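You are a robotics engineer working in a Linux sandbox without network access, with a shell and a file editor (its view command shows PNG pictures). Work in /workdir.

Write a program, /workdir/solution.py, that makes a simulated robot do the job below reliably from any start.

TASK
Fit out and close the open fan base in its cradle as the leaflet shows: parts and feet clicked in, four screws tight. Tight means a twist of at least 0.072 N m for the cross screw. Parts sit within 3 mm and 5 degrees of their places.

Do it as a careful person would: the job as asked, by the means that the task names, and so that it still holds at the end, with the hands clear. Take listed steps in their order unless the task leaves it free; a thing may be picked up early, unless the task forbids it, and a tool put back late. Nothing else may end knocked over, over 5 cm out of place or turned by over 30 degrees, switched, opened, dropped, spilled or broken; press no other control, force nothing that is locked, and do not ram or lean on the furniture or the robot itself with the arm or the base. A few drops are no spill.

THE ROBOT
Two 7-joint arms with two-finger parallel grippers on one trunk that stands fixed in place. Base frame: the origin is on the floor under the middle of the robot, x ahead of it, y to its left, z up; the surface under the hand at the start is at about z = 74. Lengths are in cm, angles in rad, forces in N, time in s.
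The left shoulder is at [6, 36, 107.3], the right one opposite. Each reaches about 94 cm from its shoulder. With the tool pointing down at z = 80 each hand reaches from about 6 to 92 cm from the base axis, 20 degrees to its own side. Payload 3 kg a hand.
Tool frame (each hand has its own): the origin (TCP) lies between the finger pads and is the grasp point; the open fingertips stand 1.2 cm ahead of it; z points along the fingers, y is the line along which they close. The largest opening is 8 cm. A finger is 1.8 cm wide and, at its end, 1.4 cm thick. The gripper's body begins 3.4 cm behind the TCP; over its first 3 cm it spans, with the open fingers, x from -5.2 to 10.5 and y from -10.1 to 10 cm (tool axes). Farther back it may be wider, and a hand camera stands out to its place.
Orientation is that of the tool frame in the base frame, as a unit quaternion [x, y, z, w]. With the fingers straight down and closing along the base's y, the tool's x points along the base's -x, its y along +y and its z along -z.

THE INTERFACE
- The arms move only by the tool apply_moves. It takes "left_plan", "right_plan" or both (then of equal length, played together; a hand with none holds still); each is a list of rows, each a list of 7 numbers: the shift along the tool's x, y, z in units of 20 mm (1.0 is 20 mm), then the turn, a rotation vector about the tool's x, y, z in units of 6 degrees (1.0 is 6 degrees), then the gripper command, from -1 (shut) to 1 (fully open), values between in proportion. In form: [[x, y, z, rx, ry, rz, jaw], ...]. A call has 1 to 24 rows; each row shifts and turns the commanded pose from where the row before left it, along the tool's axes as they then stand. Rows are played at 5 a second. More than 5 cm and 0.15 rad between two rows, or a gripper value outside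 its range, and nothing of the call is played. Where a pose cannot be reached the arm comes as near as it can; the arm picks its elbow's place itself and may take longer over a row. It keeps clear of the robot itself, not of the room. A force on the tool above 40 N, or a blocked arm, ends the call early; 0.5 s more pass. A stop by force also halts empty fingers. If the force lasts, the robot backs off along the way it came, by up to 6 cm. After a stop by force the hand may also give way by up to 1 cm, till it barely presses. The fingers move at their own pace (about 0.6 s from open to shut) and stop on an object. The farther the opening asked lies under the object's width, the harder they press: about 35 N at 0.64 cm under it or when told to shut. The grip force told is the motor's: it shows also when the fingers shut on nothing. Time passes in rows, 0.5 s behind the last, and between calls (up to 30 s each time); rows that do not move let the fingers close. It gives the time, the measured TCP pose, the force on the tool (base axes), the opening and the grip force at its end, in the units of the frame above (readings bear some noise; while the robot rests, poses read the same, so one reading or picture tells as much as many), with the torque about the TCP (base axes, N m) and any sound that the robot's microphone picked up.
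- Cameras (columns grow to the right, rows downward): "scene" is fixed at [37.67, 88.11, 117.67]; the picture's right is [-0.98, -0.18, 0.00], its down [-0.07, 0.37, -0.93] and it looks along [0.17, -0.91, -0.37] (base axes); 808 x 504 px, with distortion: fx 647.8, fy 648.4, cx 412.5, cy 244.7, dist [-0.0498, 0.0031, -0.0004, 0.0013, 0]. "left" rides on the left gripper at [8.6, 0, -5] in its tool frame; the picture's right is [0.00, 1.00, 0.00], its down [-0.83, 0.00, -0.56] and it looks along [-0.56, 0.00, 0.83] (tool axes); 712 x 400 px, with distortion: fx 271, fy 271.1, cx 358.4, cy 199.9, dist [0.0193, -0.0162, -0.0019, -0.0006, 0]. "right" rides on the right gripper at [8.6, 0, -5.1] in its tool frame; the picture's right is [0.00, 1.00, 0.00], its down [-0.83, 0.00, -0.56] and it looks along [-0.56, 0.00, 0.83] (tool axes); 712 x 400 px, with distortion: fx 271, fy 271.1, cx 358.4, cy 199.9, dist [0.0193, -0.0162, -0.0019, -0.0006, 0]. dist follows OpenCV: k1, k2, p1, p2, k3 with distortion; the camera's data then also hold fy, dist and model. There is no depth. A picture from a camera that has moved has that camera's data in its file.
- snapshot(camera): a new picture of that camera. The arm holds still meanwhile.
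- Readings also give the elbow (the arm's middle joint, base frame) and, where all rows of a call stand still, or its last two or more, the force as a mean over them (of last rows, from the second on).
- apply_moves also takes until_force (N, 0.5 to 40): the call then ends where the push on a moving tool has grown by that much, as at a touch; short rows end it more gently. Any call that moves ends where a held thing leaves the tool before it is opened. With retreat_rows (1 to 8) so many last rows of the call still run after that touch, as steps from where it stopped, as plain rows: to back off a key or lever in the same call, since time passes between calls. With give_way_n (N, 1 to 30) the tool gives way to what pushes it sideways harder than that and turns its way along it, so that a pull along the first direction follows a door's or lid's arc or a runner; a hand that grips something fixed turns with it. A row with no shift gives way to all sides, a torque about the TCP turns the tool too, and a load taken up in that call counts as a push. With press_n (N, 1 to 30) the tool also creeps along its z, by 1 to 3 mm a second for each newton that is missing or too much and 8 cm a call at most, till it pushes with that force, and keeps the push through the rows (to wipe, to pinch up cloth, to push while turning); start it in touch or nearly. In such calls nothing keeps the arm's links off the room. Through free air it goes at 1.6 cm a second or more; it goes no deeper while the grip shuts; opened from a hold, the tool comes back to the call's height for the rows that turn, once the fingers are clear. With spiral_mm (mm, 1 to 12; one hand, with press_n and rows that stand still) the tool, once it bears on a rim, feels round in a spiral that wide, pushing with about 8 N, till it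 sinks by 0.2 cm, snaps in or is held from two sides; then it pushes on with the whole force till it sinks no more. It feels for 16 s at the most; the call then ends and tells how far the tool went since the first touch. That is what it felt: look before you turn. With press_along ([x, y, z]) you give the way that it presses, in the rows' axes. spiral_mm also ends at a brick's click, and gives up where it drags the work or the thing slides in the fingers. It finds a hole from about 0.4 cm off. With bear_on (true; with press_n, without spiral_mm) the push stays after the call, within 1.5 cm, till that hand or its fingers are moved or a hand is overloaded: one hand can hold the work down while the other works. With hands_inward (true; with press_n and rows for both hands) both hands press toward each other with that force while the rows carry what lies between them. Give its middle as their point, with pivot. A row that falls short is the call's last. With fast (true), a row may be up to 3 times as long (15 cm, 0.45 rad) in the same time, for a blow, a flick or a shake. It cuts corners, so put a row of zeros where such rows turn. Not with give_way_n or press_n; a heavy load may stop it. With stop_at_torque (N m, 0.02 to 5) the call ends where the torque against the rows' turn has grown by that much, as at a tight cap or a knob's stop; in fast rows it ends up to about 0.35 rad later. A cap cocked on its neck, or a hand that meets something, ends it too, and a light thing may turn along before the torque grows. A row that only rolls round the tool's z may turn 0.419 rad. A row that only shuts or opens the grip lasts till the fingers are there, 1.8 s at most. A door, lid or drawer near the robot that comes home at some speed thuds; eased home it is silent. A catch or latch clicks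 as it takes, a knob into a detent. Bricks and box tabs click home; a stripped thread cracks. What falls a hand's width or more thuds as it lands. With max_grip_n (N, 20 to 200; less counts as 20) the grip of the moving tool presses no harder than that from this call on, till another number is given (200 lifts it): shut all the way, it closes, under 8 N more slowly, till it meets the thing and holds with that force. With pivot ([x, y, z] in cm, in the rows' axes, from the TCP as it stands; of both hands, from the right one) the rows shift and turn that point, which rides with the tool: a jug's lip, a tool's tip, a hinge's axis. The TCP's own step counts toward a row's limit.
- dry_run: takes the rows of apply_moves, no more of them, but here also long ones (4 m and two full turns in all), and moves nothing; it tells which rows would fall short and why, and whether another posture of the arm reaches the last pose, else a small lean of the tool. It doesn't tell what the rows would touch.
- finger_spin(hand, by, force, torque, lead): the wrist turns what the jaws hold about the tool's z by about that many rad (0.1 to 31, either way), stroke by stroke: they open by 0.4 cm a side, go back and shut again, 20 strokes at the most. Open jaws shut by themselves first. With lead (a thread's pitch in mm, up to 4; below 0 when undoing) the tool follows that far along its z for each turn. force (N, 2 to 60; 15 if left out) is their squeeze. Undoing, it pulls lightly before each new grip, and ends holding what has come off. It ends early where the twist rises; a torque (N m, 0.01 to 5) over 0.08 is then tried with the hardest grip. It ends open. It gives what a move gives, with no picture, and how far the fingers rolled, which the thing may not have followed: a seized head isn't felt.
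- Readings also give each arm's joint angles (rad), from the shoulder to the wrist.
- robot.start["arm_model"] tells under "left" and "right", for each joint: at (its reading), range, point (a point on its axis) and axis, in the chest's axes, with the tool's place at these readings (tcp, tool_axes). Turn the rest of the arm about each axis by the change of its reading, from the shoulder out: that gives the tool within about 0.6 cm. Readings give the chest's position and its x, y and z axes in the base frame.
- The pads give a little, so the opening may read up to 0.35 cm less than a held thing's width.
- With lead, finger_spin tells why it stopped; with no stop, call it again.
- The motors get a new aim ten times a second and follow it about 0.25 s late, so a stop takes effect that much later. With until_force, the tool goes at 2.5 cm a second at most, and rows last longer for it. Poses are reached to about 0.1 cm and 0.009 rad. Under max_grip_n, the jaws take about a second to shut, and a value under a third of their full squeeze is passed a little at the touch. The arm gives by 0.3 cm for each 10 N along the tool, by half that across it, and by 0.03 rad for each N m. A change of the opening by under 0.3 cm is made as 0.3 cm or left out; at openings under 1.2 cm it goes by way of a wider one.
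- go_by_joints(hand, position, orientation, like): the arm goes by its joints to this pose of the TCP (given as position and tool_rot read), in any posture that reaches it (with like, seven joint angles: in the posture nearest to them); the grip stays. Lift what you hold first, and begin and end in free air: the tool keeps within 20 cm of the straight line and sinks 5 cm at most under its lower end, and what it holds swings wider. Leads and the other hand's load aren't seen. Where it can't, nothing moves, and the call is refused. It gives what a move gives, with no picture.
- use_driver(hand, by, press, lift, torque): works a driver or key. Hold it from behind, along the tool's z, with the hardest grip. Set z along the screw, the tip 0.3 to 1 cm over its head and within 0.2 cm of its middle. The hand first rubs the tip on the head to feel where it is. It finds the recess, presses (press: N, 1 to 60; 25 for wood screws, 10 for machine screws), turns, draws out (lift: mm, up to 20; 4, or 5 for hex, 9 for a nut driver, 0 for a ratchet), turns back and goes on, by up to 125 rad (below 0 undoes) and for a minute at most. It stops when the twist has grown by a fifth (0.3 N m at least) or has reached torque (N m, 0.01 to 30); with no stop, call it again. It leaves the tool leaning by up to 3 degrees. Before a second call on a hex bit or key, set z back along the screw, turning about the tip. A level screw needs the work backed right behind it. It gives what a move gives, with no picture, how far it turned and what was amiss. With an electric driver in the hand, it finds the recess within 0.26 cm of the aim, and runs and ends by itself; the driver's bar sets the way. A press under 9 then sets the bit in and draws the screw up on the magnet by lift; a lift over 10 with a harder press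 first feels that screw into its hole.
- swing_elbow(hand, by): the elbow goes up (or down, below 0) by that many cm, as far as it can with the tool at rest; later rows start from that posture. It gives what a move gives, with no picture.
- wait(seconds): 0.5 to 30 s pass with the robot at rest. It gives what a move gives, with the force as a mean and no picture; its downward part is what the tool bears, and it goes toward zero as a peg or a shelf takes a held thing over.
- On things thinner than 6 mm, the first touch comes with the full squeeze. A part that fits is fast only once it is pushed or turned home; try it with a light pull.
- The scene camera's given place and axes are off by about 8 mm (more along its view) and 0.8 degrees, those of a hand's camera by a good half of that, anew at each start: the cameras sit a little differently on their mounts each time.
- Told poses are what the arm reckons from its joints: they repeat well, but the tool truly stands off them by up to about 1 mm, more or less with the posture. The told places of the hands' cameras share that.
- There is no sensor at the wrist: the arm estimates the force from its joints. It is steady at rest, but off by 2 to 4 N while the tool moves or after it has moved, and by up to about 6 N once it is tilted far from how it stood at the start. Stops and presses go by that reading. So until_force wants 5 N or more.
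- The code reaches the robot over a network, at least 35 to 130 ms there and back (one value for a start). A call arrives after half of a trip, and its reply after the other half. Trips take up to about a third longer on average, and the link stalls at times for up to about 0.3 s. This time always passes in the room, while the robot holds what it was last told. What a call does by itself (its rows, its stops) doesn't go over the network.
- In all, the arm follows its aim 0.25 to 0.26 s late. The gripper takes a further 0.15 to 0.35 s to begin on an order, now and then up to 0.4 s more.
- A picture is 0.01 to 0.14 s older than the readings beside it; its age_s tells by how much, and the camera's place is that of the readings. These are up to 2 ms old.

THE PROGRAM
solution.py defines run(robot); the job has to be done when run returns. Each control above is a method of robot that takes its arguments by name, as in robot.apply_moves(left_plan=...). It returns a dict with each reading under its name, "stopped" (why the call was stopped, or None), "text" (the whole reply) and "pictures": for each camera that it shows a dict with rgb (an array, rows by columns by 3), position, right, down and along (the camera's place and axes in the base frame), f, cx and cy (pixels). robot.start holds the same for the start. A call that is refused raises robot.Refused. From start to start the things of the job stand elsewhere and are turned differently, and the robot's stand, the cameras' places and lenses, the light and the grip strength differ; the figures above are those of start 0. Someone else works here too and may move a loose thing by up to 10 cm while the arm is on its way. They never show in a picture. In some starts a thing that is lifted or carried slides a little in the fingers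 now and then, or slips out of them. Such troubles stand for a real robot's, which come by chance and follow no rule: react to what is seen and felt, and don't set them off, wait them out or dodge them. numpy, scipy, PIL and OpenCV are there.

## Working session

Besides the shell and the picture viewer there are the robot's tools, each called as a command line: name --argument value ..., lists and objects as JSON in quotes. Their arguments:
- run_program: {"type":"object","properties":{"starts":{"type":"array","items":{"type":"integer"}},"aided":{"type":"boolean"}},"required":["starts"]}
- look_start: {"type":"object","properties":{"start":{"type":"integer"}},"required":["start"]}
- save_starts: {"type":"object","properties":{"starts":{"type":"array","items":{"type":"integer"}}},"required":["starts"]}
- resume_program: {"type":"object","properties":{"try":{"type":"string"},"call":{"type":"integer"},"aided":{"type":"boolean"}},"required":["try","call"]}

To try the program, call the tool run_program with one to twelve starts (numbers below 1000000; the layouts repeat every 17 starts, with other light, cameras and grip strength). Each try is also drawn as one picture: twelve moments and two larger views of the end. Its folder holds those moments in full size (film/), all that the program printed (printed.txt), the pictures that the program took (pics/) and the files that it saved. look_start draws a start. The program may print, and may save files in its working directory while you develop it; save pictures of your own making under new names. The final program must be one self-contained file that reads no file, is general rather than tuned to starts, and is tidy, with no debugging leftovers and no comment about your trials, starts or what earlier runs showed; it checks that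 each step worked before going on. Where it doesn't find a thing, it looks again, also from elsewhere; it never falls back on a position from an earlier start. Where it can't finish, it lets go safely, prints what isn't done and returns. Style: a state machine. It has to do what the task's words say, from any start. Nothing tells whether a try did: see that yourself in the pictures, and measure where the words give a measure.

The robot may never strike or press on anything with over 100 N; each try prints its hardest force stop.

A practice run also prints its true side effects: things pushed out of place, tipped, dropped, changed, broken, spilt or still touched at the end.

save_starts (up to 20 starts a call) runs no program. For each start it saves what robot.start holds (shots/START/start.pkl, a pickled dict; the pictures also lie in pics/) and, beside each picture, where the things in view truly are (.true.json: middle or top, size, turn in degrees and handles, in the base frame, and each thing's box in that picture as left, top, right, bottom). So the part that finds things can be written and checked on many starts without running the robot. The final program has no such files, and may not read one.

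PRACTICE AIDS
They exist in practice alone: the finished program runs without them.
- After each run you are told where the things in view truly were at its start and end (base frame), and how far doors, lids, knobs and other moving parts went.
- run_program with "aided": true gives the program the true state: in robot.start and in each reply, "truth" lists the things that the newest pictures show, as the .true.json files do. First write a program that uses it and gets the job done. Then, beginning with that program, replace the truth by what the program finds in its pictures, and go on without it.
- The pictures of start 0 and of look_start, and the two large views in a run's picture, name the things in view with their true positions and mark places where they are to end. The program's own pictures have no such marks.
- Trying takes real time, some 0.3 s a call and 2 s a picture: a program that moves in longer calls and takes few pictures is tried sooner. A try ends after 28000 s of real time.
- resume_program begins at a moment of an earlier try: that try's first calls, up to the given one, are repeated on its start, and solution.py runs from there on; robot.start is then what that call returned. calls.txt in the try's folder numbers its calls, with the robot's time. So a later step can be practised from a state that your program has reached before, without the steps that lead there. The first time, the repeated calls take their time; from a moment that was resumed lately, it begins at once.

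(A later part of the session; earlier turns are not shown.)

```bash
cd /workdir/dev/src; cat 00_head.py 10_shapes.py 12_models.py 20_see.py
```

```text
"""Fits out and closes the fan base: three parts, the plate, four screws, three feet.

Lengths are in cm and angles in degrees. The file has five layers: the shapes of the things,
seeing, moving, planning, and the state machine that does the job.
"""
import collections
import contextlib
import copy

import cv2
import numpy as np
from scipy.optimize import least_squares
from scipy.spatial import ConvexHull
from scipy.spatial.transform import Rotation

# ---------------------------------------------------------------------------------- geometry

UP = np.array([0.0, 0.0, 1.0])


def unit(v):
    return v / np.maximum(np.linalg.norm(v, axis=-1, keepdims=True), 1e-9)


def dot(a, b):
    return np.sum(a * b, axis=-1)


def wrap(angle, period=360.0):
    return (angle + period / 2) % period - period / 2


def heading(v):
    return np.degrees(np.arctan2(v[..., 1], v[..., 0]))


def apart(a, b):
    """The level distance between two points."""
    return np.linalg.norm((np.asarray(a) - b)[..., :2], axis=-1)


def at_height(point, z):
    return np.array([point[0], point[1], z])


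def rot(axes, *angles):
    return Rotation.from_euler(axes, angles, degrees=True).as_matrix().reshape(3, 3)


def ring(radius, z, count=32):
    a = np.arange(count) * 2 * np.pi / count
    return np.c_[radius * np.cos(a), radius * np.sin(a), np.full(count, z)]


def lattice(*axes):
    """All combinations of the given values, one a row."""
    return np.stack(np.meshgrid(*axes, indexing='ij'), -1).reshape(-1, len(axes)).astype(float)


def span(low, high, step):
    return np.linspace(low, high, int(np.ceil(abs(high - low) / step - 1e-6)) + 1)


class Pose:
    """A rigid placement. Calling it carries points from its own frame to the outer one."""

    def __init__(self, p=(0, 0, 0), R=None):
        self.p = np.array(p, float)
        self.R = np.eye(3) if R is None else R

    @classmethod
    def level(cls, x, y, yaw, z=0.0):
        return cls((x, y, z), rot('Z', yaw))

    def __call__(self, points):
        return np.asarray(points, float) @ self.R.T + self.p

    def __matmul__(self, other):
        return Pose(self(other.p), self.R @ other.R)

    def inv(self):
        return Pose(-self.p @ self.R, self.R.T)

    def moved(self, shift=(0, 0, 0), turn=(0, 0, 0)):
        """Shifted, and turned about its own origin by a rotation vector (outer axes, rad)."""
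        return Pose(self.p + shift, cv2.Rodrigues(np.array(turn, float))[0] @ self.R)

    @property
    def yaw(self):
        return heading(self.R[:, 0])

    @property
    def tilt(self):
        return np.degrees(np.arccos(np.clip(self.R[2, 2], -1, 1)))


class Trouble(Exception):
    """A step did not work; it may be tried again."""


class Slip(Trouble):
    """A hand has lost its load."""


# ---------------------------------------------------------------------------------- shapes
# The cradle, the base and the plate share one kind of frame: x ahead, y along the base toward
# its flat end, z as in the room.

TABLE = 74.0
BOARD_TOP, HOLDER_TOP, PLATE_TOP, RIM_TOP = 75.2, 75.92, 79.75, 79.9


def slab(x0, x1, y0, y1, z):
    return np.array([[x0, y0, z], [x1, y0, z], [x1, y1, z], [x0, y1, z]], float)


def mirrored(half, z):
    half = np.c_[half, np.full(len(half), z)]
    return np.vstack([half, half[::-1] * [-1, 1, 1]])


def along_edge(polygon, step, outward=0.0):
    """Evenly spaced points along a level convex polygon, moved outward by some distance."""
    closed = np.vstack([polygon, polygon[:1]])
    lengths = np.r_[0, np.cumsum(np.linalg.norm(np.diff(closed, axis=0), axis=1))]
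    marks = np.arange(step / 2, lengths[-1], step)
    points = np.column_stack([np.interp(marks, lengths, c) for c in closed.T])
    normals = unit(np.cross(np.diff(closed, axis=0), UP))[np.searchsorted(lengths, marks) - 1]
    return points + outward * normals * np.sign(dot(normals, points - polygon.mean(0)))[:, None]


DOTS = lattice([-7, 7], [-12.5, 12.5], [75.24])
SCREW_RACK = lattice([-5.5, -1.5, 2.5, 6.5], [-19.31], [HOLDER_TOP])
FOOT_RACK = lattice([-4.5, 0.5, 5.5], [-22.92], [HOLDER_TOP])
BOSSES = np.array([(-2.5, 10.12, 79.57), (2.0, -9.4, 79.57), (2.5, 10.12, 79.57), (-2.0, -9.4, 79.57)])
SCREW_HOLES = BOSSES * [1, 1, 0]                                             # z = 0 is the plate's top
FOOT_HOLES = np.array([(0, 8.32, 0), (3.6, -5.5, 0), (-3.6, -5.5, 0)])
PLATE_HOLES = np.vstack([SCREW_HOLES, FOOT_HOLES])

RIM = mirrored([(3.1, 11.63), (3.7, 11.45), (4.15, 10.95), (5.95, 7.4), (6.35, 6.1), (6.45, 4.8), (6.4, 0.5),
                (6.05, -5.2), (5.7, -7), (5.15, -8.65), (4.3, -9.8), (3.2, -10.85), (1.6, -11.55), (0.5, -11.65)], RIM_TOP)
BOARD = slab(-8.7, 8.7, -14, 14, BOARD_TOP)
HOLDER = slab(-7.5, 8.5, -24.7, -17.4, HOLDER_TOP)
# Spots beside the holder and the board: x, y and the heading toward the wall.
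WALL_SPOTS = np.vstack([lattice([-4.5, 5.5], [-15.8], [-90]), lattice([-4.5, 0.5, 5.5], [-26.2], [90]),
                        lattice([10], [-21], [180]), lattice([-9], [-21], [0]),
                        lattice([-4.5, 5.5], [-15.6], [90]), lattice([-5, 5], [15.5], [-90]),
                        lattice([10.2], [-10, 10], [180]), lattice([-10.2], [-10, 10], [0])])
HOLLOW = along_edge(RIM, 1.0, -1.6) * [1, 1, 0] + 77.6 * UP
PLATE_EDGE = along_edge(RIM, 1.0, -0.42) * [1, 1, 0]
FIXTURES = [BOARD, HOLDER, *(hole + ring(0.5, -0.7) for hole in SCREW_RACK),
            slab(-1.9, 1.9, -13.8, 13.8, 78.5), slab(-8.5, 8.5, 2.3, 5.6, 78.5), slab(-8.5, 8.5, -6.2, -2.9, 78.5), RIM,
            slab(-9, 15, -46, -40.7, 76.2), slab(-12, 16, -75, -46, 83),     # the motor kit
            slab(-45, 50, 34.5, 60, 84), slab(-12, 16, 39, 60, 95)]            # the side table with its bottles
LEAFLETS = [(26, -20, 20), (21, -75, -39)]                                   # lower edge, from y, to y



def box(x, y, z, centre=(0, 0, 0), round_by=0.0):
    """The corners of a box of the given size, or points on its rounded corners."""
    corner = unit(lattice(*[[0, 1, 2.4]] * 3)[1:]) * round_by + np.array([x, y, z]) / 2 - round_by
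    return np.unique((corner[:, None] * lattice(*[[-1, 1]] * 3)).reshape(-1, 3).round(6), axis=0) + centre


def lathe(*profile, at=(0, 0, 0), count=24):
    """A convex turned piece with a profile of (radius, z)."""
    return np.vstack([ring(radius, z, count) for radius, z in profile]) + at


def disc(radius, at, count=12):
    return lathe((radius, 0), (radius, 0.003), at=at, count=count)


class Shape:
    """A thing as convex pieces, cut up into short edges. Its z points up when it is in its place.

    Marks are flat pieces on its top that hide nothing. Turns are the ways in which it may lie, as
    angles about z, x and y. The cue is the look by which it is first noticed.
    """

    def __init__(self, name, cue, pieces, marks=(), turns=(), step=0.25):
        self.name, self.cue, self.pieces = name, cue, pieces
        self.turns = [rot('ZXY', *angles) for angles in turns]
        hulls = [ConvexHull(points) for points in [*pieces, *marks]]
        self.planes = [np.unique(hull.equations.round(4), axis=0) for hull in hulls[:len(pieces)]]
        self.corners = np.vstack(pieces)
        self.radius = np.linalg.norm(self.corners, axis=1).max()
        self.small = self.radius < 5
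        self.width = np.ptp(self.corners[:, 0])
        self.tip = self.corners[:, 2].min() * UP
        rows = []
        for number, hull in enumerate(hulls):
            normals = hull.equations[:, :3]
            for face, k in np.argwhere(hull.neighbors > np.arange(len(normals))[:, None]):
                other = hull.neighbors[face, k]
                a, b = hull.points[np.delete(hull.simplices[face], k)]
                count = int(np.linalg.norm(b - a) / step + 0.9)
                if normals[face] @ normals[other] < 0.9999:
                    rows += [(a + (b - a) * (i + 0.5) / count, (b - a) / count, normals[face], normals[other])
                             for i in range(count)]
            if number < len(pieces):
                self.first_mark = len(rows)
        self.points, self.edges, *self.faces = np.array(rows).transpose(1, 0, 2)

    def outline(self, view, pose):
        """The edges that a view shows: their points, their normals in the picture, their weights."""
        rays = pose.inv()(view.camera.p) - self.points
        one, other = (dot(rays, normals) > 0 for normals in self.faces)
        weights = (one ^ other) + 0.5 * (one & other & (dot(*self.faces) < 0.75))
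        weights[self.first_mark:] *= ramp(unit(rays[self.first_mark:])[:, 2], 0.2, 0.6)
        shown = np.flatnonzero(weights)
        for planes in self.planes:
            height = self.points[shown] @ planes[:, :3].T + planes[:, 3] + 0.004
            climb = rays[shown] @ planes[:, :3].T + 1e-12
            enter = np.where(climb < 0, -height / climb, 0).max(1, initial=0)
            shown = shown[enter > np.where(climb > 0, -height / climb, 1).min(1)]
        points = pose(self.points[shown])
        along = view.project(points + self.edges[shown] @ pose.R.T) - view.project(points)
        return points, unit(along[:, ::-1] * [1, -1]), weights[shown] * np.linalg.norm(along, axis=1)


YAWS = np.arange(0, 360, 12)
CAPACITOR = Shape('capacitor', 'yellow',
                  [box(1.96, 3.72, 1.76, round_by=0.42)] + [box(0.3, 0.7, 0.06, (x, -2.22, 0)) for x in (-0.4, 0.4)],
                  turns=lattice(YAWS, [0], [0]))
SWITCH = Shape('switch', 'grey', [box(2.92, 3.3, 2.0)],
               [disc(0.28, at) for at in lattice([-1, 1], [-1.2, 1.2], [1.11])]
               + [disc(0.7, (0, 0, 1.15), 6) @ rot('Z', 30), disc(0.3, (0, 0, 1.15))],
               turns=lattice(YAWS[:15], [0], [0]))
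TERMINAL = Shape('terminal block', 'brown',
                 [box(3.57, 1.97, 1.76)] + [box(0.06, 1.97, 0.2, (x, 0, 0.98)) for x in (-0.6, 0.6)],
                 [disc(0.24, at) for at in lattice([-1.2, 0, 1.2], [-0.5, 0.5], [0.96])],
                 turns=lattice(YAWS[:15], [0], [0]))
FOOT = Shape('foot', 'black', [lathe((0.9, -0.7), (0.76, 0.7)), lathe((0.2, -0.7), (0.2, -1.0), (0.1, -1.15), count=12)],
             turns=[(0, 0, 0), (0, 180, 0), *lattice(YAWS[::2], [32, 95, 140], [0])], step=0.2)
SCREW = Shape('screw', 'glint', [lathe((0.42, 0.3), (0.42, 0.68), (0.35, 0.78)), lathe((0.22, 0.3), (0.22, -0.8), count=12)],
              [disc(0.29, (0, 0, 0.78), 16)], turns=[(0, 0, 0), (0, 180, 0), *lattice(YAWS, [80], [0])], step=0.12)
SCREW_HEAD = Shape('screw head', 'glint', SCREW.pieces[:1], [disc(0.29, (0, 0, 0.78), 16)], step=0.12)
PLATE = Shape('plate', 'pale', [np.vstack([PLATE_EDGE, PLATE_EDGE - 0.1 * UP]), box(2.8, 3.2, 1.2, (0, 0.45, 0.6))],
              [disc(0.28, at) for at in PLATE_HOLES], turns=lattice(np.arange(0, 360, 4), [0], [0]), step=0.5)
DRIVER = Shape('screwdriver', 'red',
               [lathe((0.7, 9.2), (1.15, 8.9), (1.5, 8.3), (1.62, 7.4)),
                lathe((1.62, 7.4), (1.58, 4.3), (1.45, 2.8), (1.22, 1.2)),
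                lathe((1.22, 1.2), (1.3, -0.4), (1.15, -0.9), (0.85, -1.2)),
                lathe((0.27, -1.2), (0.27, -9.8), count=12), lathe((0.27, -9.8), (0.27, -10.6), (0.06, -11.2), count=12)],
               turns=lattice(np.arange(0, 360, 4), [90], [0]), step=0.4)
BIT = Shape('bit', 'black', DRIVER.pieces[-1:], step=0.12)
BIT_POINT = 0.55                                             # how far beyond its outline the bit bears

# ---------------------------------------------------------------------------------- seeing

CAMERA = Pose((8.62, 0, -5.05), rot('YZ', -34.22, 90))       # in its hand's frame; axes: right, down, along


def ramp(value, zero, one):
    return np.clip((value - zero) / (one - zero), 0, 1)


def blurred(image, sigma):
    return cv2.GaussianBlur(image, (0, 0), sigma)


def hues(image):
    """Two measures of colour that do not depend on brightness: green over red, green over blue."""
    logs = np.log(image + 4)
    return logs[..., 1] - logs[..., 0], logs[..., 1] - logs[..., 2]


def sample(image, pixels, outside=0.0):
    flat = np.asarray(pixels, np.float32).reshape(-1, 2)
    padded = np.pad(flat, ((0, 256 - len(flat) % 256), (0, 0))).reshape(-1, 256, 2)
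    values = cv2.remap(image, padded, None, cv2.INTER_LINEAR, borderValue=(outside,) * 4)
    return values.reshape(-1, *image.shape[2:])[:len(flat)].reshape(np.shape(pixels)[:-1] + image.shape[2:])


class View:
    """A picture from a hand's camera, balanced so that the green bench has its usual colour."""
    BENCH = np.array([75, 90, 70], np.float32)

    def __init__(self, picture, arm):
        self.arm, self.width = arm, arm.width
        axes = np.column_stack([picture['right'], picture['down'], picture['along']])
        self.told = Pose(picture['position'] - arm.skew, Rotation.from_matrix(axes).as_matrix())
        self.tool = self.told @ CAMERA.inv()
        self.focal = np.array([picture['f'], picture.get('fy', picture['f'])])
        self.centre = np.array([picture['cx'], picture['cy']])
        self.dist = np.array(picture.get('dist', np.zeros(5)), float)
        raw = np.asarray(picture['rgb'], np.float32)
        small = cv2.resize(raw, None, fx=0.125, fy=0.125, interpolation=cv2.INTER_AREA)
        over_red, over_blue = hues(small)
        bench = small[(over_red > 0.1) & (over_blue > 0.08)]
        if len(bench) > 300:
            arm.gain = self.BENCH / np.median(bench, axis=0)
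        self.image = raw * arm.gain
        self.size = np.array(raw.shape[1::-1])
        self.ground = None
        self.cache = {}

    @property
    def camera(self):
        return self.told @ self.arm.mount

    def in_frame(self, frame):
        """The same picture, placed in another frame."""
        twin = copy.copy(self)
        twin.told, twin.tool, twin.ground = frame.inv() @ self.told, frame.inv() @ self.tool, None
        return twin

    def project(self, points):
        c = self.camera.inv()(points)
        depth = np.maximum(c[..., 2], 0.01)
        x, y = c[..., 0] / depth, c[..., 1] / depth
        k1, k2, p1, p2, k3 = self.dist
        r2 = np.minimum(x * x + y * y, 2.8)
        bulge = 1 + r2 * (k1 + r2 * (k2 + r2 * k3)) + np.clip(2 * p1 * y + 2 * p2 * x, -0.05, 0.05)
        return np.stack([x * bulge + p2 * r2, y * bulge + p1 * r2], -1) * self.focal + self.centre

    def scale(self, point):
        """Pixels to the cm at a point."""
        return self.focal[0] / max(self.camera.inv()(point)[2], 1)

    def cached(self, key, make):
        if key not in self.cache:
            self.cache[key] = make()
        return self.cache[key]

    def tint(self, name):
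        """For each pixel, from 0 to 1, how well it has the named colour."""
        def make():
            image = blurred(self.image, 1.2)
            (u, v), light = hues(image), image.mean(-1)
            return {'green': lambda: ramp(u, 0.05, 0.12) * ramp(v, 0.08, 0.16),
                    'brown': lambda: ramp(u, -0.1, -0.2) * ramp(v, 0.12, 0.2) * ramp(v, 0.65, 0.5),
                    'red': lambda: ramp(u, -0.35, -0.55) * ramp(v, 0.35, 0.2),
                    'yellow': lambda: ramp(v, 0.5, 0.8) * ramp(u, 0.12, 0.02) * ramp(u, -0.5, -0.35),
                    'grey': lambda: ramp(u + v, 0.3, 0.18) * ramp(u, -0.2, -0.1) * ramp(np.abs(v - 0.05), 0.25, 0.17),
                    'black': lambda: self.tint('grey') * ramp(light, 100, 70),
                    'pale': lambda: ramp(u, 0.11, 0.04) * ramp(u, -0.18, -0.1) * ramp(v, 0.38, 0.28) * ramp(light, 55, 80),
                    'glint': lambda: ramp(blurred(self.tint('grey'), 3), 0.02, 0.3) * 1.5 * (
                        blurred(np.linalg.norm(self.grain(0), axis=-1), 3.5) - np.linalg.norm(self.grain(3.5), axis=-1)),
                    }[name]().astype(np.float32)
        return self.cached(name, make)

    @property
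    def slopes(self):
        """The slopes of the colours along the rows and the columns; hue counts more than brightness."""
        def make():
            logs = np.sqrt(blurred(self.image, 0.8) + 10)
            logs = logs + 2 * blurred(logs - logs.mean(-1, keepdims=True), 0.6)
            return [cv2.Sobel(logs, cv2.CV_32F, *order, scale=1 / 8) for order in ((1, 0), (0, 1))]
        return self.cached('slopes', make)

    @property
    def noise(self):
        """The squared slope from which on an edge is believed."""
        return self.cached('noise', lambda: 0.004 + 3 * float(np.median(sum(dot(s, s) for s in self.slopes)[::3, ::3])))

    def grain(self, blur):
        """For each pixel the direction of its edge, as a vector of twice that angle, long if it is clear."""
        def make():
            if blur:
                return blurred(self.grain(0), blur)
            x, y = self.slopes
            xx, yy = dot(x, x), dot(y, y)
            return np.dstack([xx - yy, 2 * dot(x, y)]) / (xx + yy + self.noise)[..., None]
        return self.cached(('grain', blur), make)

    def cover(self, solids, grow):
        """A mask that is 0 where convex solids stand in the picture, widened by some pixels."""
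        mask = np.ones(self.size[::-1], np.float32)
        for points in solids:
            pixels = np.clip(self.project(points), -5000, 5000)
            cv2.fillConvexPoly(mask, cv2.convexHull(np.round(pixels).astype(np.int32)), 0)
        return cv2.erode(mask, np.ones((2 * grow + 1,) * 2, np.uint8), borderValue=0)

    @property
    def clear(self):
        """A mask of the pixels that the hand's own fingers leave free."""
        def make():
            pad = lattice([-0.9, 0.9], [0, 1.5], [-0.7, 1.2])
            stem = np.vstack([lattice([-0.9, 0.9], [0.9, 1.6], [-0.6]), lattice([-1.1, 1.1], [1.7, 2.9], [-3.4])])
            return self.cover([self.tool((part + [0, self.width / 2, 0]) * [1, side, 1])
                               for part in (pad, stem) for side in (1, -1)], 4)
        return self.cached('clear', make)

    def sees(self, points):
        pixels = self.project(points)
        inside = np.all((pixels > 4) & (pixels < self.size - 5), axis=-1)
        between = np.abs(self.tool.inv()(points)[..., 1]) < self.width / 2 - 0.05
        return (sample(self.clear, pixels) > 0.99) | (inside & between)

    def shows(self, points):
        """Like sees, but what stands on the bench hides points too."""
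        if self.ground is None:
            return self.sees(points)
        sight = points[..., None, :] + unit(self.camera.p - points)[..., None, :] * span(0.8, 9, 0.6)[:, None]
        return self.sees(points) & (self.ground.gap(sight).min(-1) > 0)


def match_colours(views, patches, poses):
    """The (x, y, yaw) at which patches (points, colour) show their colours best, and how well."""
    R = Rotation.from_euler('Z', poses[:, 2:], degrees=True).as_matrix()
    score = np.zeros(len(poses))
    for points, colour in patches:
        placed = points @ R.transpose(0, 2, 1) + (poses * [1, 1, 0])[:, None]
        hits, seen = 0, 0.2 * len(points)
        for view in views:
            pixels = view.project(placed)
            clear = sample(view.clear, pixels)
            hits, seen = hits + dot(sample(view.tint(colour), pixels), clear), seen + clear.sum(1)
        score += hits / seen / len(patches)
    return poses[score.argmax()], score.max()


def search_colours(views, patches, centre, ranges):
    """match_colours from coarse to fine, within ranges of (x, y, yaw) round a centre."""
    for steps in ((1.5, 1.5, 10), (0.6, 0.6, 3), (0.2, 0.2, 1)):
        poses = centre + lattice(*(span(-r, r, s) for r, s in zip(ranges, steps)))
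        (centre, score), ranges = match_colours(views, patches, poses), 1.2 * np.array(steps)
    return Pose.level(*centre), score


def find_cradle(views):
    patches = [(along_edge(RIM, 2.5, -0.6), 'pale'),
               (np.vstack([along_edge(BOARD, 2.5, -0.6), along_edge(HOLDER, 2.5, -0.6)]), 'brown'),
               (np.vstack([along_edge(BOARD, 2.5, 1.0), along_edge(HOLDER, 2.5, 1.0)]), 'green')]
    return search_colours(views, patches, np.array([60.0, 0, 0]), (18, 27, 30))
```

```bash
cd /workdir/dev/src; cat 22_spots.py 24_fit.py 26_find.py
```

```text
# Round marks: the colour channel that shows them best, the patch's half size, the mark's radius,
# whether it is light or dark, and how far under the surface it shows.
SPOTS = {'boss': (0, 0.4, 0.22, -1, 0), 'dot': (2, 0.6, 0.35, 1, 0),
         'hole': (0, 0.48, 0.22, -1, 0.12), 'eye': (0, 0.48, 0.26, -1, 0.08)}


def find_spot(view, kind, frame, point, radius):
    """Where a round mark is that lies flat in a frame near a point, or None."""
    channel, half, size, light, depth = SPOTS[kind]
    cell = 0.04
    n, m = round(half / cell), round((half + radius) / cell)
    distance = np.hypot(*np.mgrid[-n:n + 1, -n:n + 1]) * cell
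    blur = max(0.08, 1.5 / view.scale(frame(point)))
    template = light * np.clip((size - distance) / blur + 0.5, 0, 1)
    steps = np.arange(-m, m + 1) * cell
    patch = sample(view.image, view.project(frame(point + lattice(steps, steps, [-depth]))))[:, channel]
    match = cv2.matchTemplate(patch.reshape(len(steps), -1), template.astype(np.float32), cv2.TM_CCOEFF_NORMED)
    i, j = np.unravel_index(match.argmax(), match.shape)
    if match[i, j] < (0.62 if kind == 'eye' else 0.75) or min(i, j) == 0 or max(i, j) == len(match) - 1:
        return None
    fine = [(a - c) / (2 * (a - 2 * b + c) - 1e-9) for a, b, c in (match[i - 1:i + 2, j], match[i, j - 1:j + 2])]
    found = point + np.r_[steps[[i + n, j + n]] + cell * np.array(fine), 0]
    return frame(found) if view.sees(frame(found + ring(half, 0, 6))).all() else None


def find_spots(views, kind, frame, points, radius):
    """(view, points, pixels) for each view that shows some of the marks."""
    sightings = []
    for view in views:
        pairs = [(p, find_spot(view, kind, frame, p, radius)) for p in points[view.sees(frame(points))]]
        pairs = [(p, view.project(found)) for p, found in pairs if found is not None]
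        if pairs:
            sightings.append((view, *map(np.array, zip(*pairs))))
    return sightings


def misses(sightings, frame):
    return np.vstack([np.zeros((0, 2))] + [v.project(frame(points)) - pixels for v, points, pixels in sightings])


def solve(errors, doubts):
    """Robust least squares for corrections of about the size of the doubts. Also counts the good marks."""
    fit = least_squares(lambda x: np.r_[errors(x * doubts).ravel(), 0.2 * x], np.zeros(len(doubts)),
                        loss='soft_l1', f_scale=0.4, xtol=1e-4, ftol=1e-5)
    return fit.x * doubts, np.sum(np.linalg.norm(errors(fit.x * doubts), axis=1) < 1.2)


def slid(frame, x, y, turn):
    return frame.moved((x, y, 0), (0, 0, turn))


def calibrate(arm, views, cradle):
    """Finds how the hand's camera sits on its mount, together with the cradle's and the base's place."""
    base = cradle
    for radius in (2.0, 0.7, 0.3):
        fixed = (find_spots(views, 'dot', cradle, DOTS, radius)
                 + find_spots(views, 'hole', cradle, np.vstack([SCREW_RACK, FOOT_RACK]), radius))
        bosses, mount = find_spots(views, 'boss', base, BOSSES, radius), arm.mount

        def errors(x):
            arm.mount = mount.moved(x[:3], x[3:6])
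            return np.vstack([misses(fixed, slid(cradle, *x[6:9])), misses(bosses, slid(base, *x[9:]))])
        x, good = solve(errors, np.r_[[0.5] * 3, [0.01] * 3, [1, 1, 0.05] * 2])
        cradle, base = slid(cradle, *x[6:9]), slid(base, *x[9:])
    return cradle, base, good


def agreement(view, pixels, normals, blur):
    """From -1 to 1, how well the picture has edges with these normals at these pixels."""
    x, y = normals.T
    return dot(sample(view.grain(blur), pixels), np.c_[x * x - y * y, 2 * x * y])


def rate(shape, views, pose, shifts=np.zeros((1, 3)), blur=0.0):
    """How well the pictures show the shape at a pose, for each of some shifts of it."""
    total, weight = np.zeros(len(shifts)), 10.0
    for view in views:
        points, normals, weights = shape.outline(view, pose)
        weights = weights * view.shows(points)
        pixels = view.project(points) + (view.project(pose.p + shifts) - view.project(pose.p))[:, None]
        total += agreement(view, pixels, normals, blur) @ weights
        weight += weights.sum()
    return total / weight


def edge_offsets(view, pixels, normals, reach):
    """How far along each normal the strongest edge lies, in pixels, and how clear it is."""
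    steps = span(-reach - 1, reach + 1, 0.5)
    slopes = [sample(s, pixels[:, None] + normals[:, None] * steps[:, None]) for s in view.slopes]
    strength = np.sum((slopes[0] * normals[:, :1, None] + slopes[1] * normals[:, 1:, None]) ** 2, axis=-1)
    left, middle, right = strength[:, :-2], strength[:, 1:-1], strength[:, 2:]
    merit = np.sqrt(middle) * (middle > left) * (middle >= right) * np.exp(-1.5 * (steps[1:-1] / reach) ** 2)
    best = np.arange(len(pixels)), merit.argmax(1)
    fine = (left - right)[best] / (2 * np.minimum((left - 2 * middle + right)[best], -1e-12))
    clear = middle[best] / (middle[best] + view.noise) * (merit[best] > 0)
    return steps[1:-1][best[1]] + np.clip(fine, -1, 1) * (steps[1] - steps[0]), clear


def refine(shape, views, pose, doubts, prior=None, reaches=(4, 4, 3, 2, 2, 1.5)):
    """Draws the shape's outline onto the pictures' edges. Doubts say how far it may leave the prior pose."""
    prior, doubts = prior or pose, np.array(doubts, float) * np.r_[1, 1, 1, np.radians([1, 1, 1])]
    for reach in reaches:
        rows, gaps, trust = [], [], []
        for view in views:
            points, normals, weights = shape.outline(view, pose)
            pixels = view.project(points)
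            offsets, clear = edge_offsets(view, pixels, normals, reach)
            pull = np.column_stack([dot(view.project(points + e) - pixels, normals) for e in np.eye(3) / 100]) * 100
            rows.append(np.c_[pull, np.cross(points - pose.p, pull)])
            gaps.append(offsets)
            trust.append(weights * clear * view.shows(points) / 5)
        rows, gaps, trust = map(np.concatenate, (rows, gaps, trust))
        back = np.r_[prior.p - pose.p, Rotation.from_matrix(prior.R @ pose.R.T).as_rotvec()]
        step = np.zeros(6)
        for scale in (reach, reach / 2, reach / 3):
            w = trust / (1 + ((gaps - rows @ step) / scale) ** 2)
            step = np.linalg.solve(rows.T @ (rows * w[:, None]) + np.diag(doubts ** -2),
                                   rows.T @ (w * gaps) + back / doubts ** 2)
        pose = pose.moved(step[:3], step[3:])
    return pose


# Scores of a sighting: beyond doubt even from afar, good enough from close by, worth a closer look.
SURE, SEEN, MAYBE = 0.56, 0.42, 0.2


class Thing:
    """A loose thing: its shape, where it was last seen, and how sure that sighting was."""

    def __init__(self, shape, pose, score=1.0):
        self.shape, self.pose, self.score = shape, pose, score

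    @property
    def solids(self):
        return [self.pose(piece) for piece in self.shape.pieces]

    def covers(self, point, margin):
        hulls = (cv2.convexHull(np.float32(solid[:, :2])) for solid in self.solids)
        return any(cv2.pointPolygonTest(hull, tuple(point[:2]), True) > -margin for hull in hulls)


def locate(shape, views, ground, near, radius, others=(), tries=4):
    """The likeliest way in which the shape lies on the ground near a point, where no other thing is."""
    blur = 1.0 if radius < 1.2 else 2.0
    step = (1.2 + blur) / max(view.scale(near) for view in views)
    spots = near + lattice(*[span(-radius, radius, step)] * 2, [0])
    for other in others:
        spots = spots[(apart(spots, other.pose.p) > 0.7 * other.shape.width) | (apart(spots, near) < step)]
    spots[:, 2] -= ground.gap(spots)
    middle = np.median(spots, axis=0)
    guesses = []
    for R in shape.turns:
        pose = Pose(middle - UP * (shape.corners @ R[2]).min(), R)
        scores = rate(shape, views, pose, spots - middle, blur)
        guesses.append((scores.max(), pose.moved(spots[scores.argmax()] - middle)))
    guesses.sort(key=lambda guess: -guess[0])
    poses = [refine(shape, views, pose, (0.5, 0.5, 0.05, 2, 2, 15))
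             for score, pose in guesses[:tries] if score >= 0.6 * guesses[0][0] - 0.01]
    return max((Thing(shape, pose, rate(shape, views, pose)[0]) for pose in poses), key=lambda thing: thing.score)


def identify(shape, views, ground, near, others):
    """locate for close pictures, with an ever wider search while there is doubt."""
    found = []
    for radius in (0.7 + 0.1 * shape.width, 3.0):
        found.append(locate(shape, views, ground, near, radius, others, tries=8))
        if found[-1].score > SEEN + 0.05:
            break
    return max(found, key=lambda thing: thing.score)


def recheck(shape, views, pose, doubts):
    """The shape near a pose where it is expected; doubts in cm and degrees."""
    shifts = lattice(*(span(-2 * d, 2 * d, 0.1) if d > 0.05 else [0] for d in doubts[:3]))
    start = pose.moved(shifts[rate(shape, views, pose, shifts, 1.0).argmax()])
    pose = refine(shape, views, start, doubts, pose, reaches=(3, 2, 2, 1.5))
    return Thing(shape, pose, rate(shape, views, pose)[0])


def follow_load(load, view, height_known=False):
    """How a thing sits in the fingers now. A slide is believed only where it fits clearly better."""
    frame = Pose(view.tool.p, rot('Z', heading(view.tool.R[:, 1]) - 90))
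    shape, views = load.shape, [view.in_frame(frame)]
    hand = views[0].tool
    rolls = {SCREW: span(-16, 16, 4), PLATE: [0]}.get(shape, span(-5, 5, 5))
    wobble = 0.2 + max(rolls) / 8
    stayed = recheck(shape, views, hand @ load.pose, (0.08, 0.08, 0.01, wobble, 0.3, 0.3))
    shifts = lattice(span(-0.9, 0.9, 0.1), [0], [0] if height_known else span(-0.8, 0.8, 0.1))
    pads = Pose(hand(0.8 * UP))
    guesses = []
    for turn in lattice(span(-12, 12, 4 if shape.small else 2), rolls):
        pose = pads @ Pose(R=rot('YX', *turn)) @ pads.inv() @ stayed.pose
        scores = rate(shape, views, pose, shifts, 1.0)
        guesses.append((scores.max() - np.abs(turn).sum() / 500, pose.moved(shifts[scores.argmax()])))
    poses = [refine(shape, views, pose, (0.3, 0.05, 0.01 if height_known else 0.3, wobble, 4, 0.3), reaches=(3, 2, 2, 1.5))
             for _, pose in sorted(guesses, key=lambda guess: -guess[0])[:3]]
    slid_to = max((Thing(shape, pose, rate(shape, views, pose)[0]) for pose in poses), key=lambda thing: thing.score)
    best = slid_to if slid_to.score > max(stayed.score + 0.07, 0.38) else stayed
    return Thing(shape, hand.inv() @ best.pose, best.score)


def lean_of(hold):
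    """The pitch of the hand at which a thing that it holds in some pose stands upright."""
    return np.degrees(np.arctan2(-hold.R[0, 2], -hold.R[2, 2]))


def follow_driver(load, view):
    """Like follow_load. The screwdriver may have swung far; the longest stretch of matching outline tells where to."""
    views, lean = [view.in_frame(view.tool)], lean_of(load.pose)

    def merit(thing):
        points, _, weights = DRIVER.outline(views[0], thing.pose)
        moved = np.linalg.norm(thing.pose.inv()(PADS) - load.pose.inv()(PADS))
        return (thing.score - 0.2) * weights @ views[0].sees(points) - 1.5 * abs(lean_of(thing.pose) - lean) - 20 * moved

    def swung(pose, pitch, roll, step, blur):
        pose = Pose(PADS, rot('YXY', pitch, roll, -lean_of(pose))) @ Pose(-PADS) @ pose
        shifts = lattice(span(-0.7, 0.7, step), [0], span(-0.7, 0.7, step))
        scores = rate(DRIVER, views, pose, shifts, blur)
        return Thing(DRIVER, pose.moved(shifts[scores.argmax()]), (1 + blur / 5) * scores.max())

    def best_of(guesses, count, *poses):
        poses = [*poses, *(guess.pose for guess in sorted(guesses, key=merit)[-count:])]
        poses = [refine(DRIVER, views, pose, (0.2, 0.1, 0.2, 2, 2, 2), reaches=(3, 3, 2, 2, 1.5)) for pose in poses]
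        return max((Thing(DRIVER, pose, rate(DRIVER, views, pose)[0]) for pose in poses), key=merit)
    best = best_of([swung(load.pose, *turn, 0.15, 2.0) for turn in lattice(span(-100, 100, 2.5), [-5, 0, 5])], 8, load.pose)
    best = best_of([swung(best.pose, lean_of(best.pose) + turn, 0, 0.1, 1.0) for turn in span(-4, 4, 0.5)], 4, best.pose)
    end_on = lean < -30 and abs(lean_of(best.pose) - lean) < 25
    return Thing(DRIVER, load.pose, best.score) if end_on else best


class Survey:
    """Several pictures of the bench, searched together for loose things."""
    CELL = 0.3

    def __init__(self, views, cradle, ground, lost):
        self.views, self.lost = views, lost
        xs, ys = np.arange(-26, 26.5, self.CELL), np.arange(-40, 34, self.CELL)
        self.grid = cradle(lattice(xs, ys, [0])).reshape(len(xs), len(ys), 3)
        self.grid[..., 2] -= ground.gap(self.grid)
        self.layers = []
        for view in views:
            view.ground = ground
        for points in (self.grid + 0.4 * UP, self.grid + 1.2 * UP, self.grid + 2.4 * UP):
            weights = np.array([v.shows(points) * (25 / np.linalg.norm(points - v.camera.p, axis=-1)) ** 3 for v in views])
            self.layers.append(([np.float32(v.project(points)) for v in views], weights / (weights.sum(0) + 0.1)))

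    def near_loss(self, points):
        return self.lost is not None and apart(points, self.lost) < 12

    def peaks(self, shape):
        """The places that look like the shape in all pictures, the likeliest first."""
        heat = np.max([sum(np.sqrt(np.maximum(sample(view.tint(shape.cue), p), 0)) * w
                           for view, p, w in zip(self.views, *layer)) ** 2 for layer in self.layers], axis=0)
        heat *= (self.grid[..., 2] < (HOLDER_TOP if shape.small else TABLE) + 0.1) | self.near_loss(self.grid)
        sigma = 0.25 * shape.width / self.CELL
        heat = blurred(np.float32(heat), sigma) - 0.8 * blurred(np.float32(heat), 4 * sigma)
        top = (heat == cv2.dilate(heat, np.ones((7, 7), np.uint8))) & (heat > 0.12)
        return self.grid[top][np.argsort(-heat[top] * (1 + self.near_loss(self.grid[top])))]

    def find(self, shape, count, ground, others, ruled_out):
        """Candidates for some things of a shape besides the other things, the likeliest first."""
        peaks = [p for p in self.peaks(shape) if not any(thing.covers(p, 0.3) for thing in others)]
        found = []
        for peak in peaks[:count + (16 if shape is SCREW else 10)]:
            if sum(thing.score > SURE for thing in found) >= count:
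                break
            views = [v for v in self.views if v.shows(peak + ring(0.3, 0.8, 4)).all()]
            views.sort(key=lambda v: np.linalg.norm(v.camera.p - peak))
            if views and not any(thing.score > SURE and thing.covers(peak, 0.5) for thing in found):
                thing = locate(shape, views[:5], ground, peak, 0.6 + 0.12 * shape.width)
                thing.score -= 0.2 * sum(old.shape is shape and old.covers(thing.pose.p, 0.6) for old in ruled_out)
                found += [thing] if thing.score > MAYBE else []
        found.sort(key=lambda thing: -thing.score - 0.1 * self.near_loss(thing.pose.p))
        return [thing for i, thing in enumerate(found)
                if not any(other.covers(thing.pose.p, 0.3 if other.shape.small else 0.8) for other in found[:i] + others)]
```

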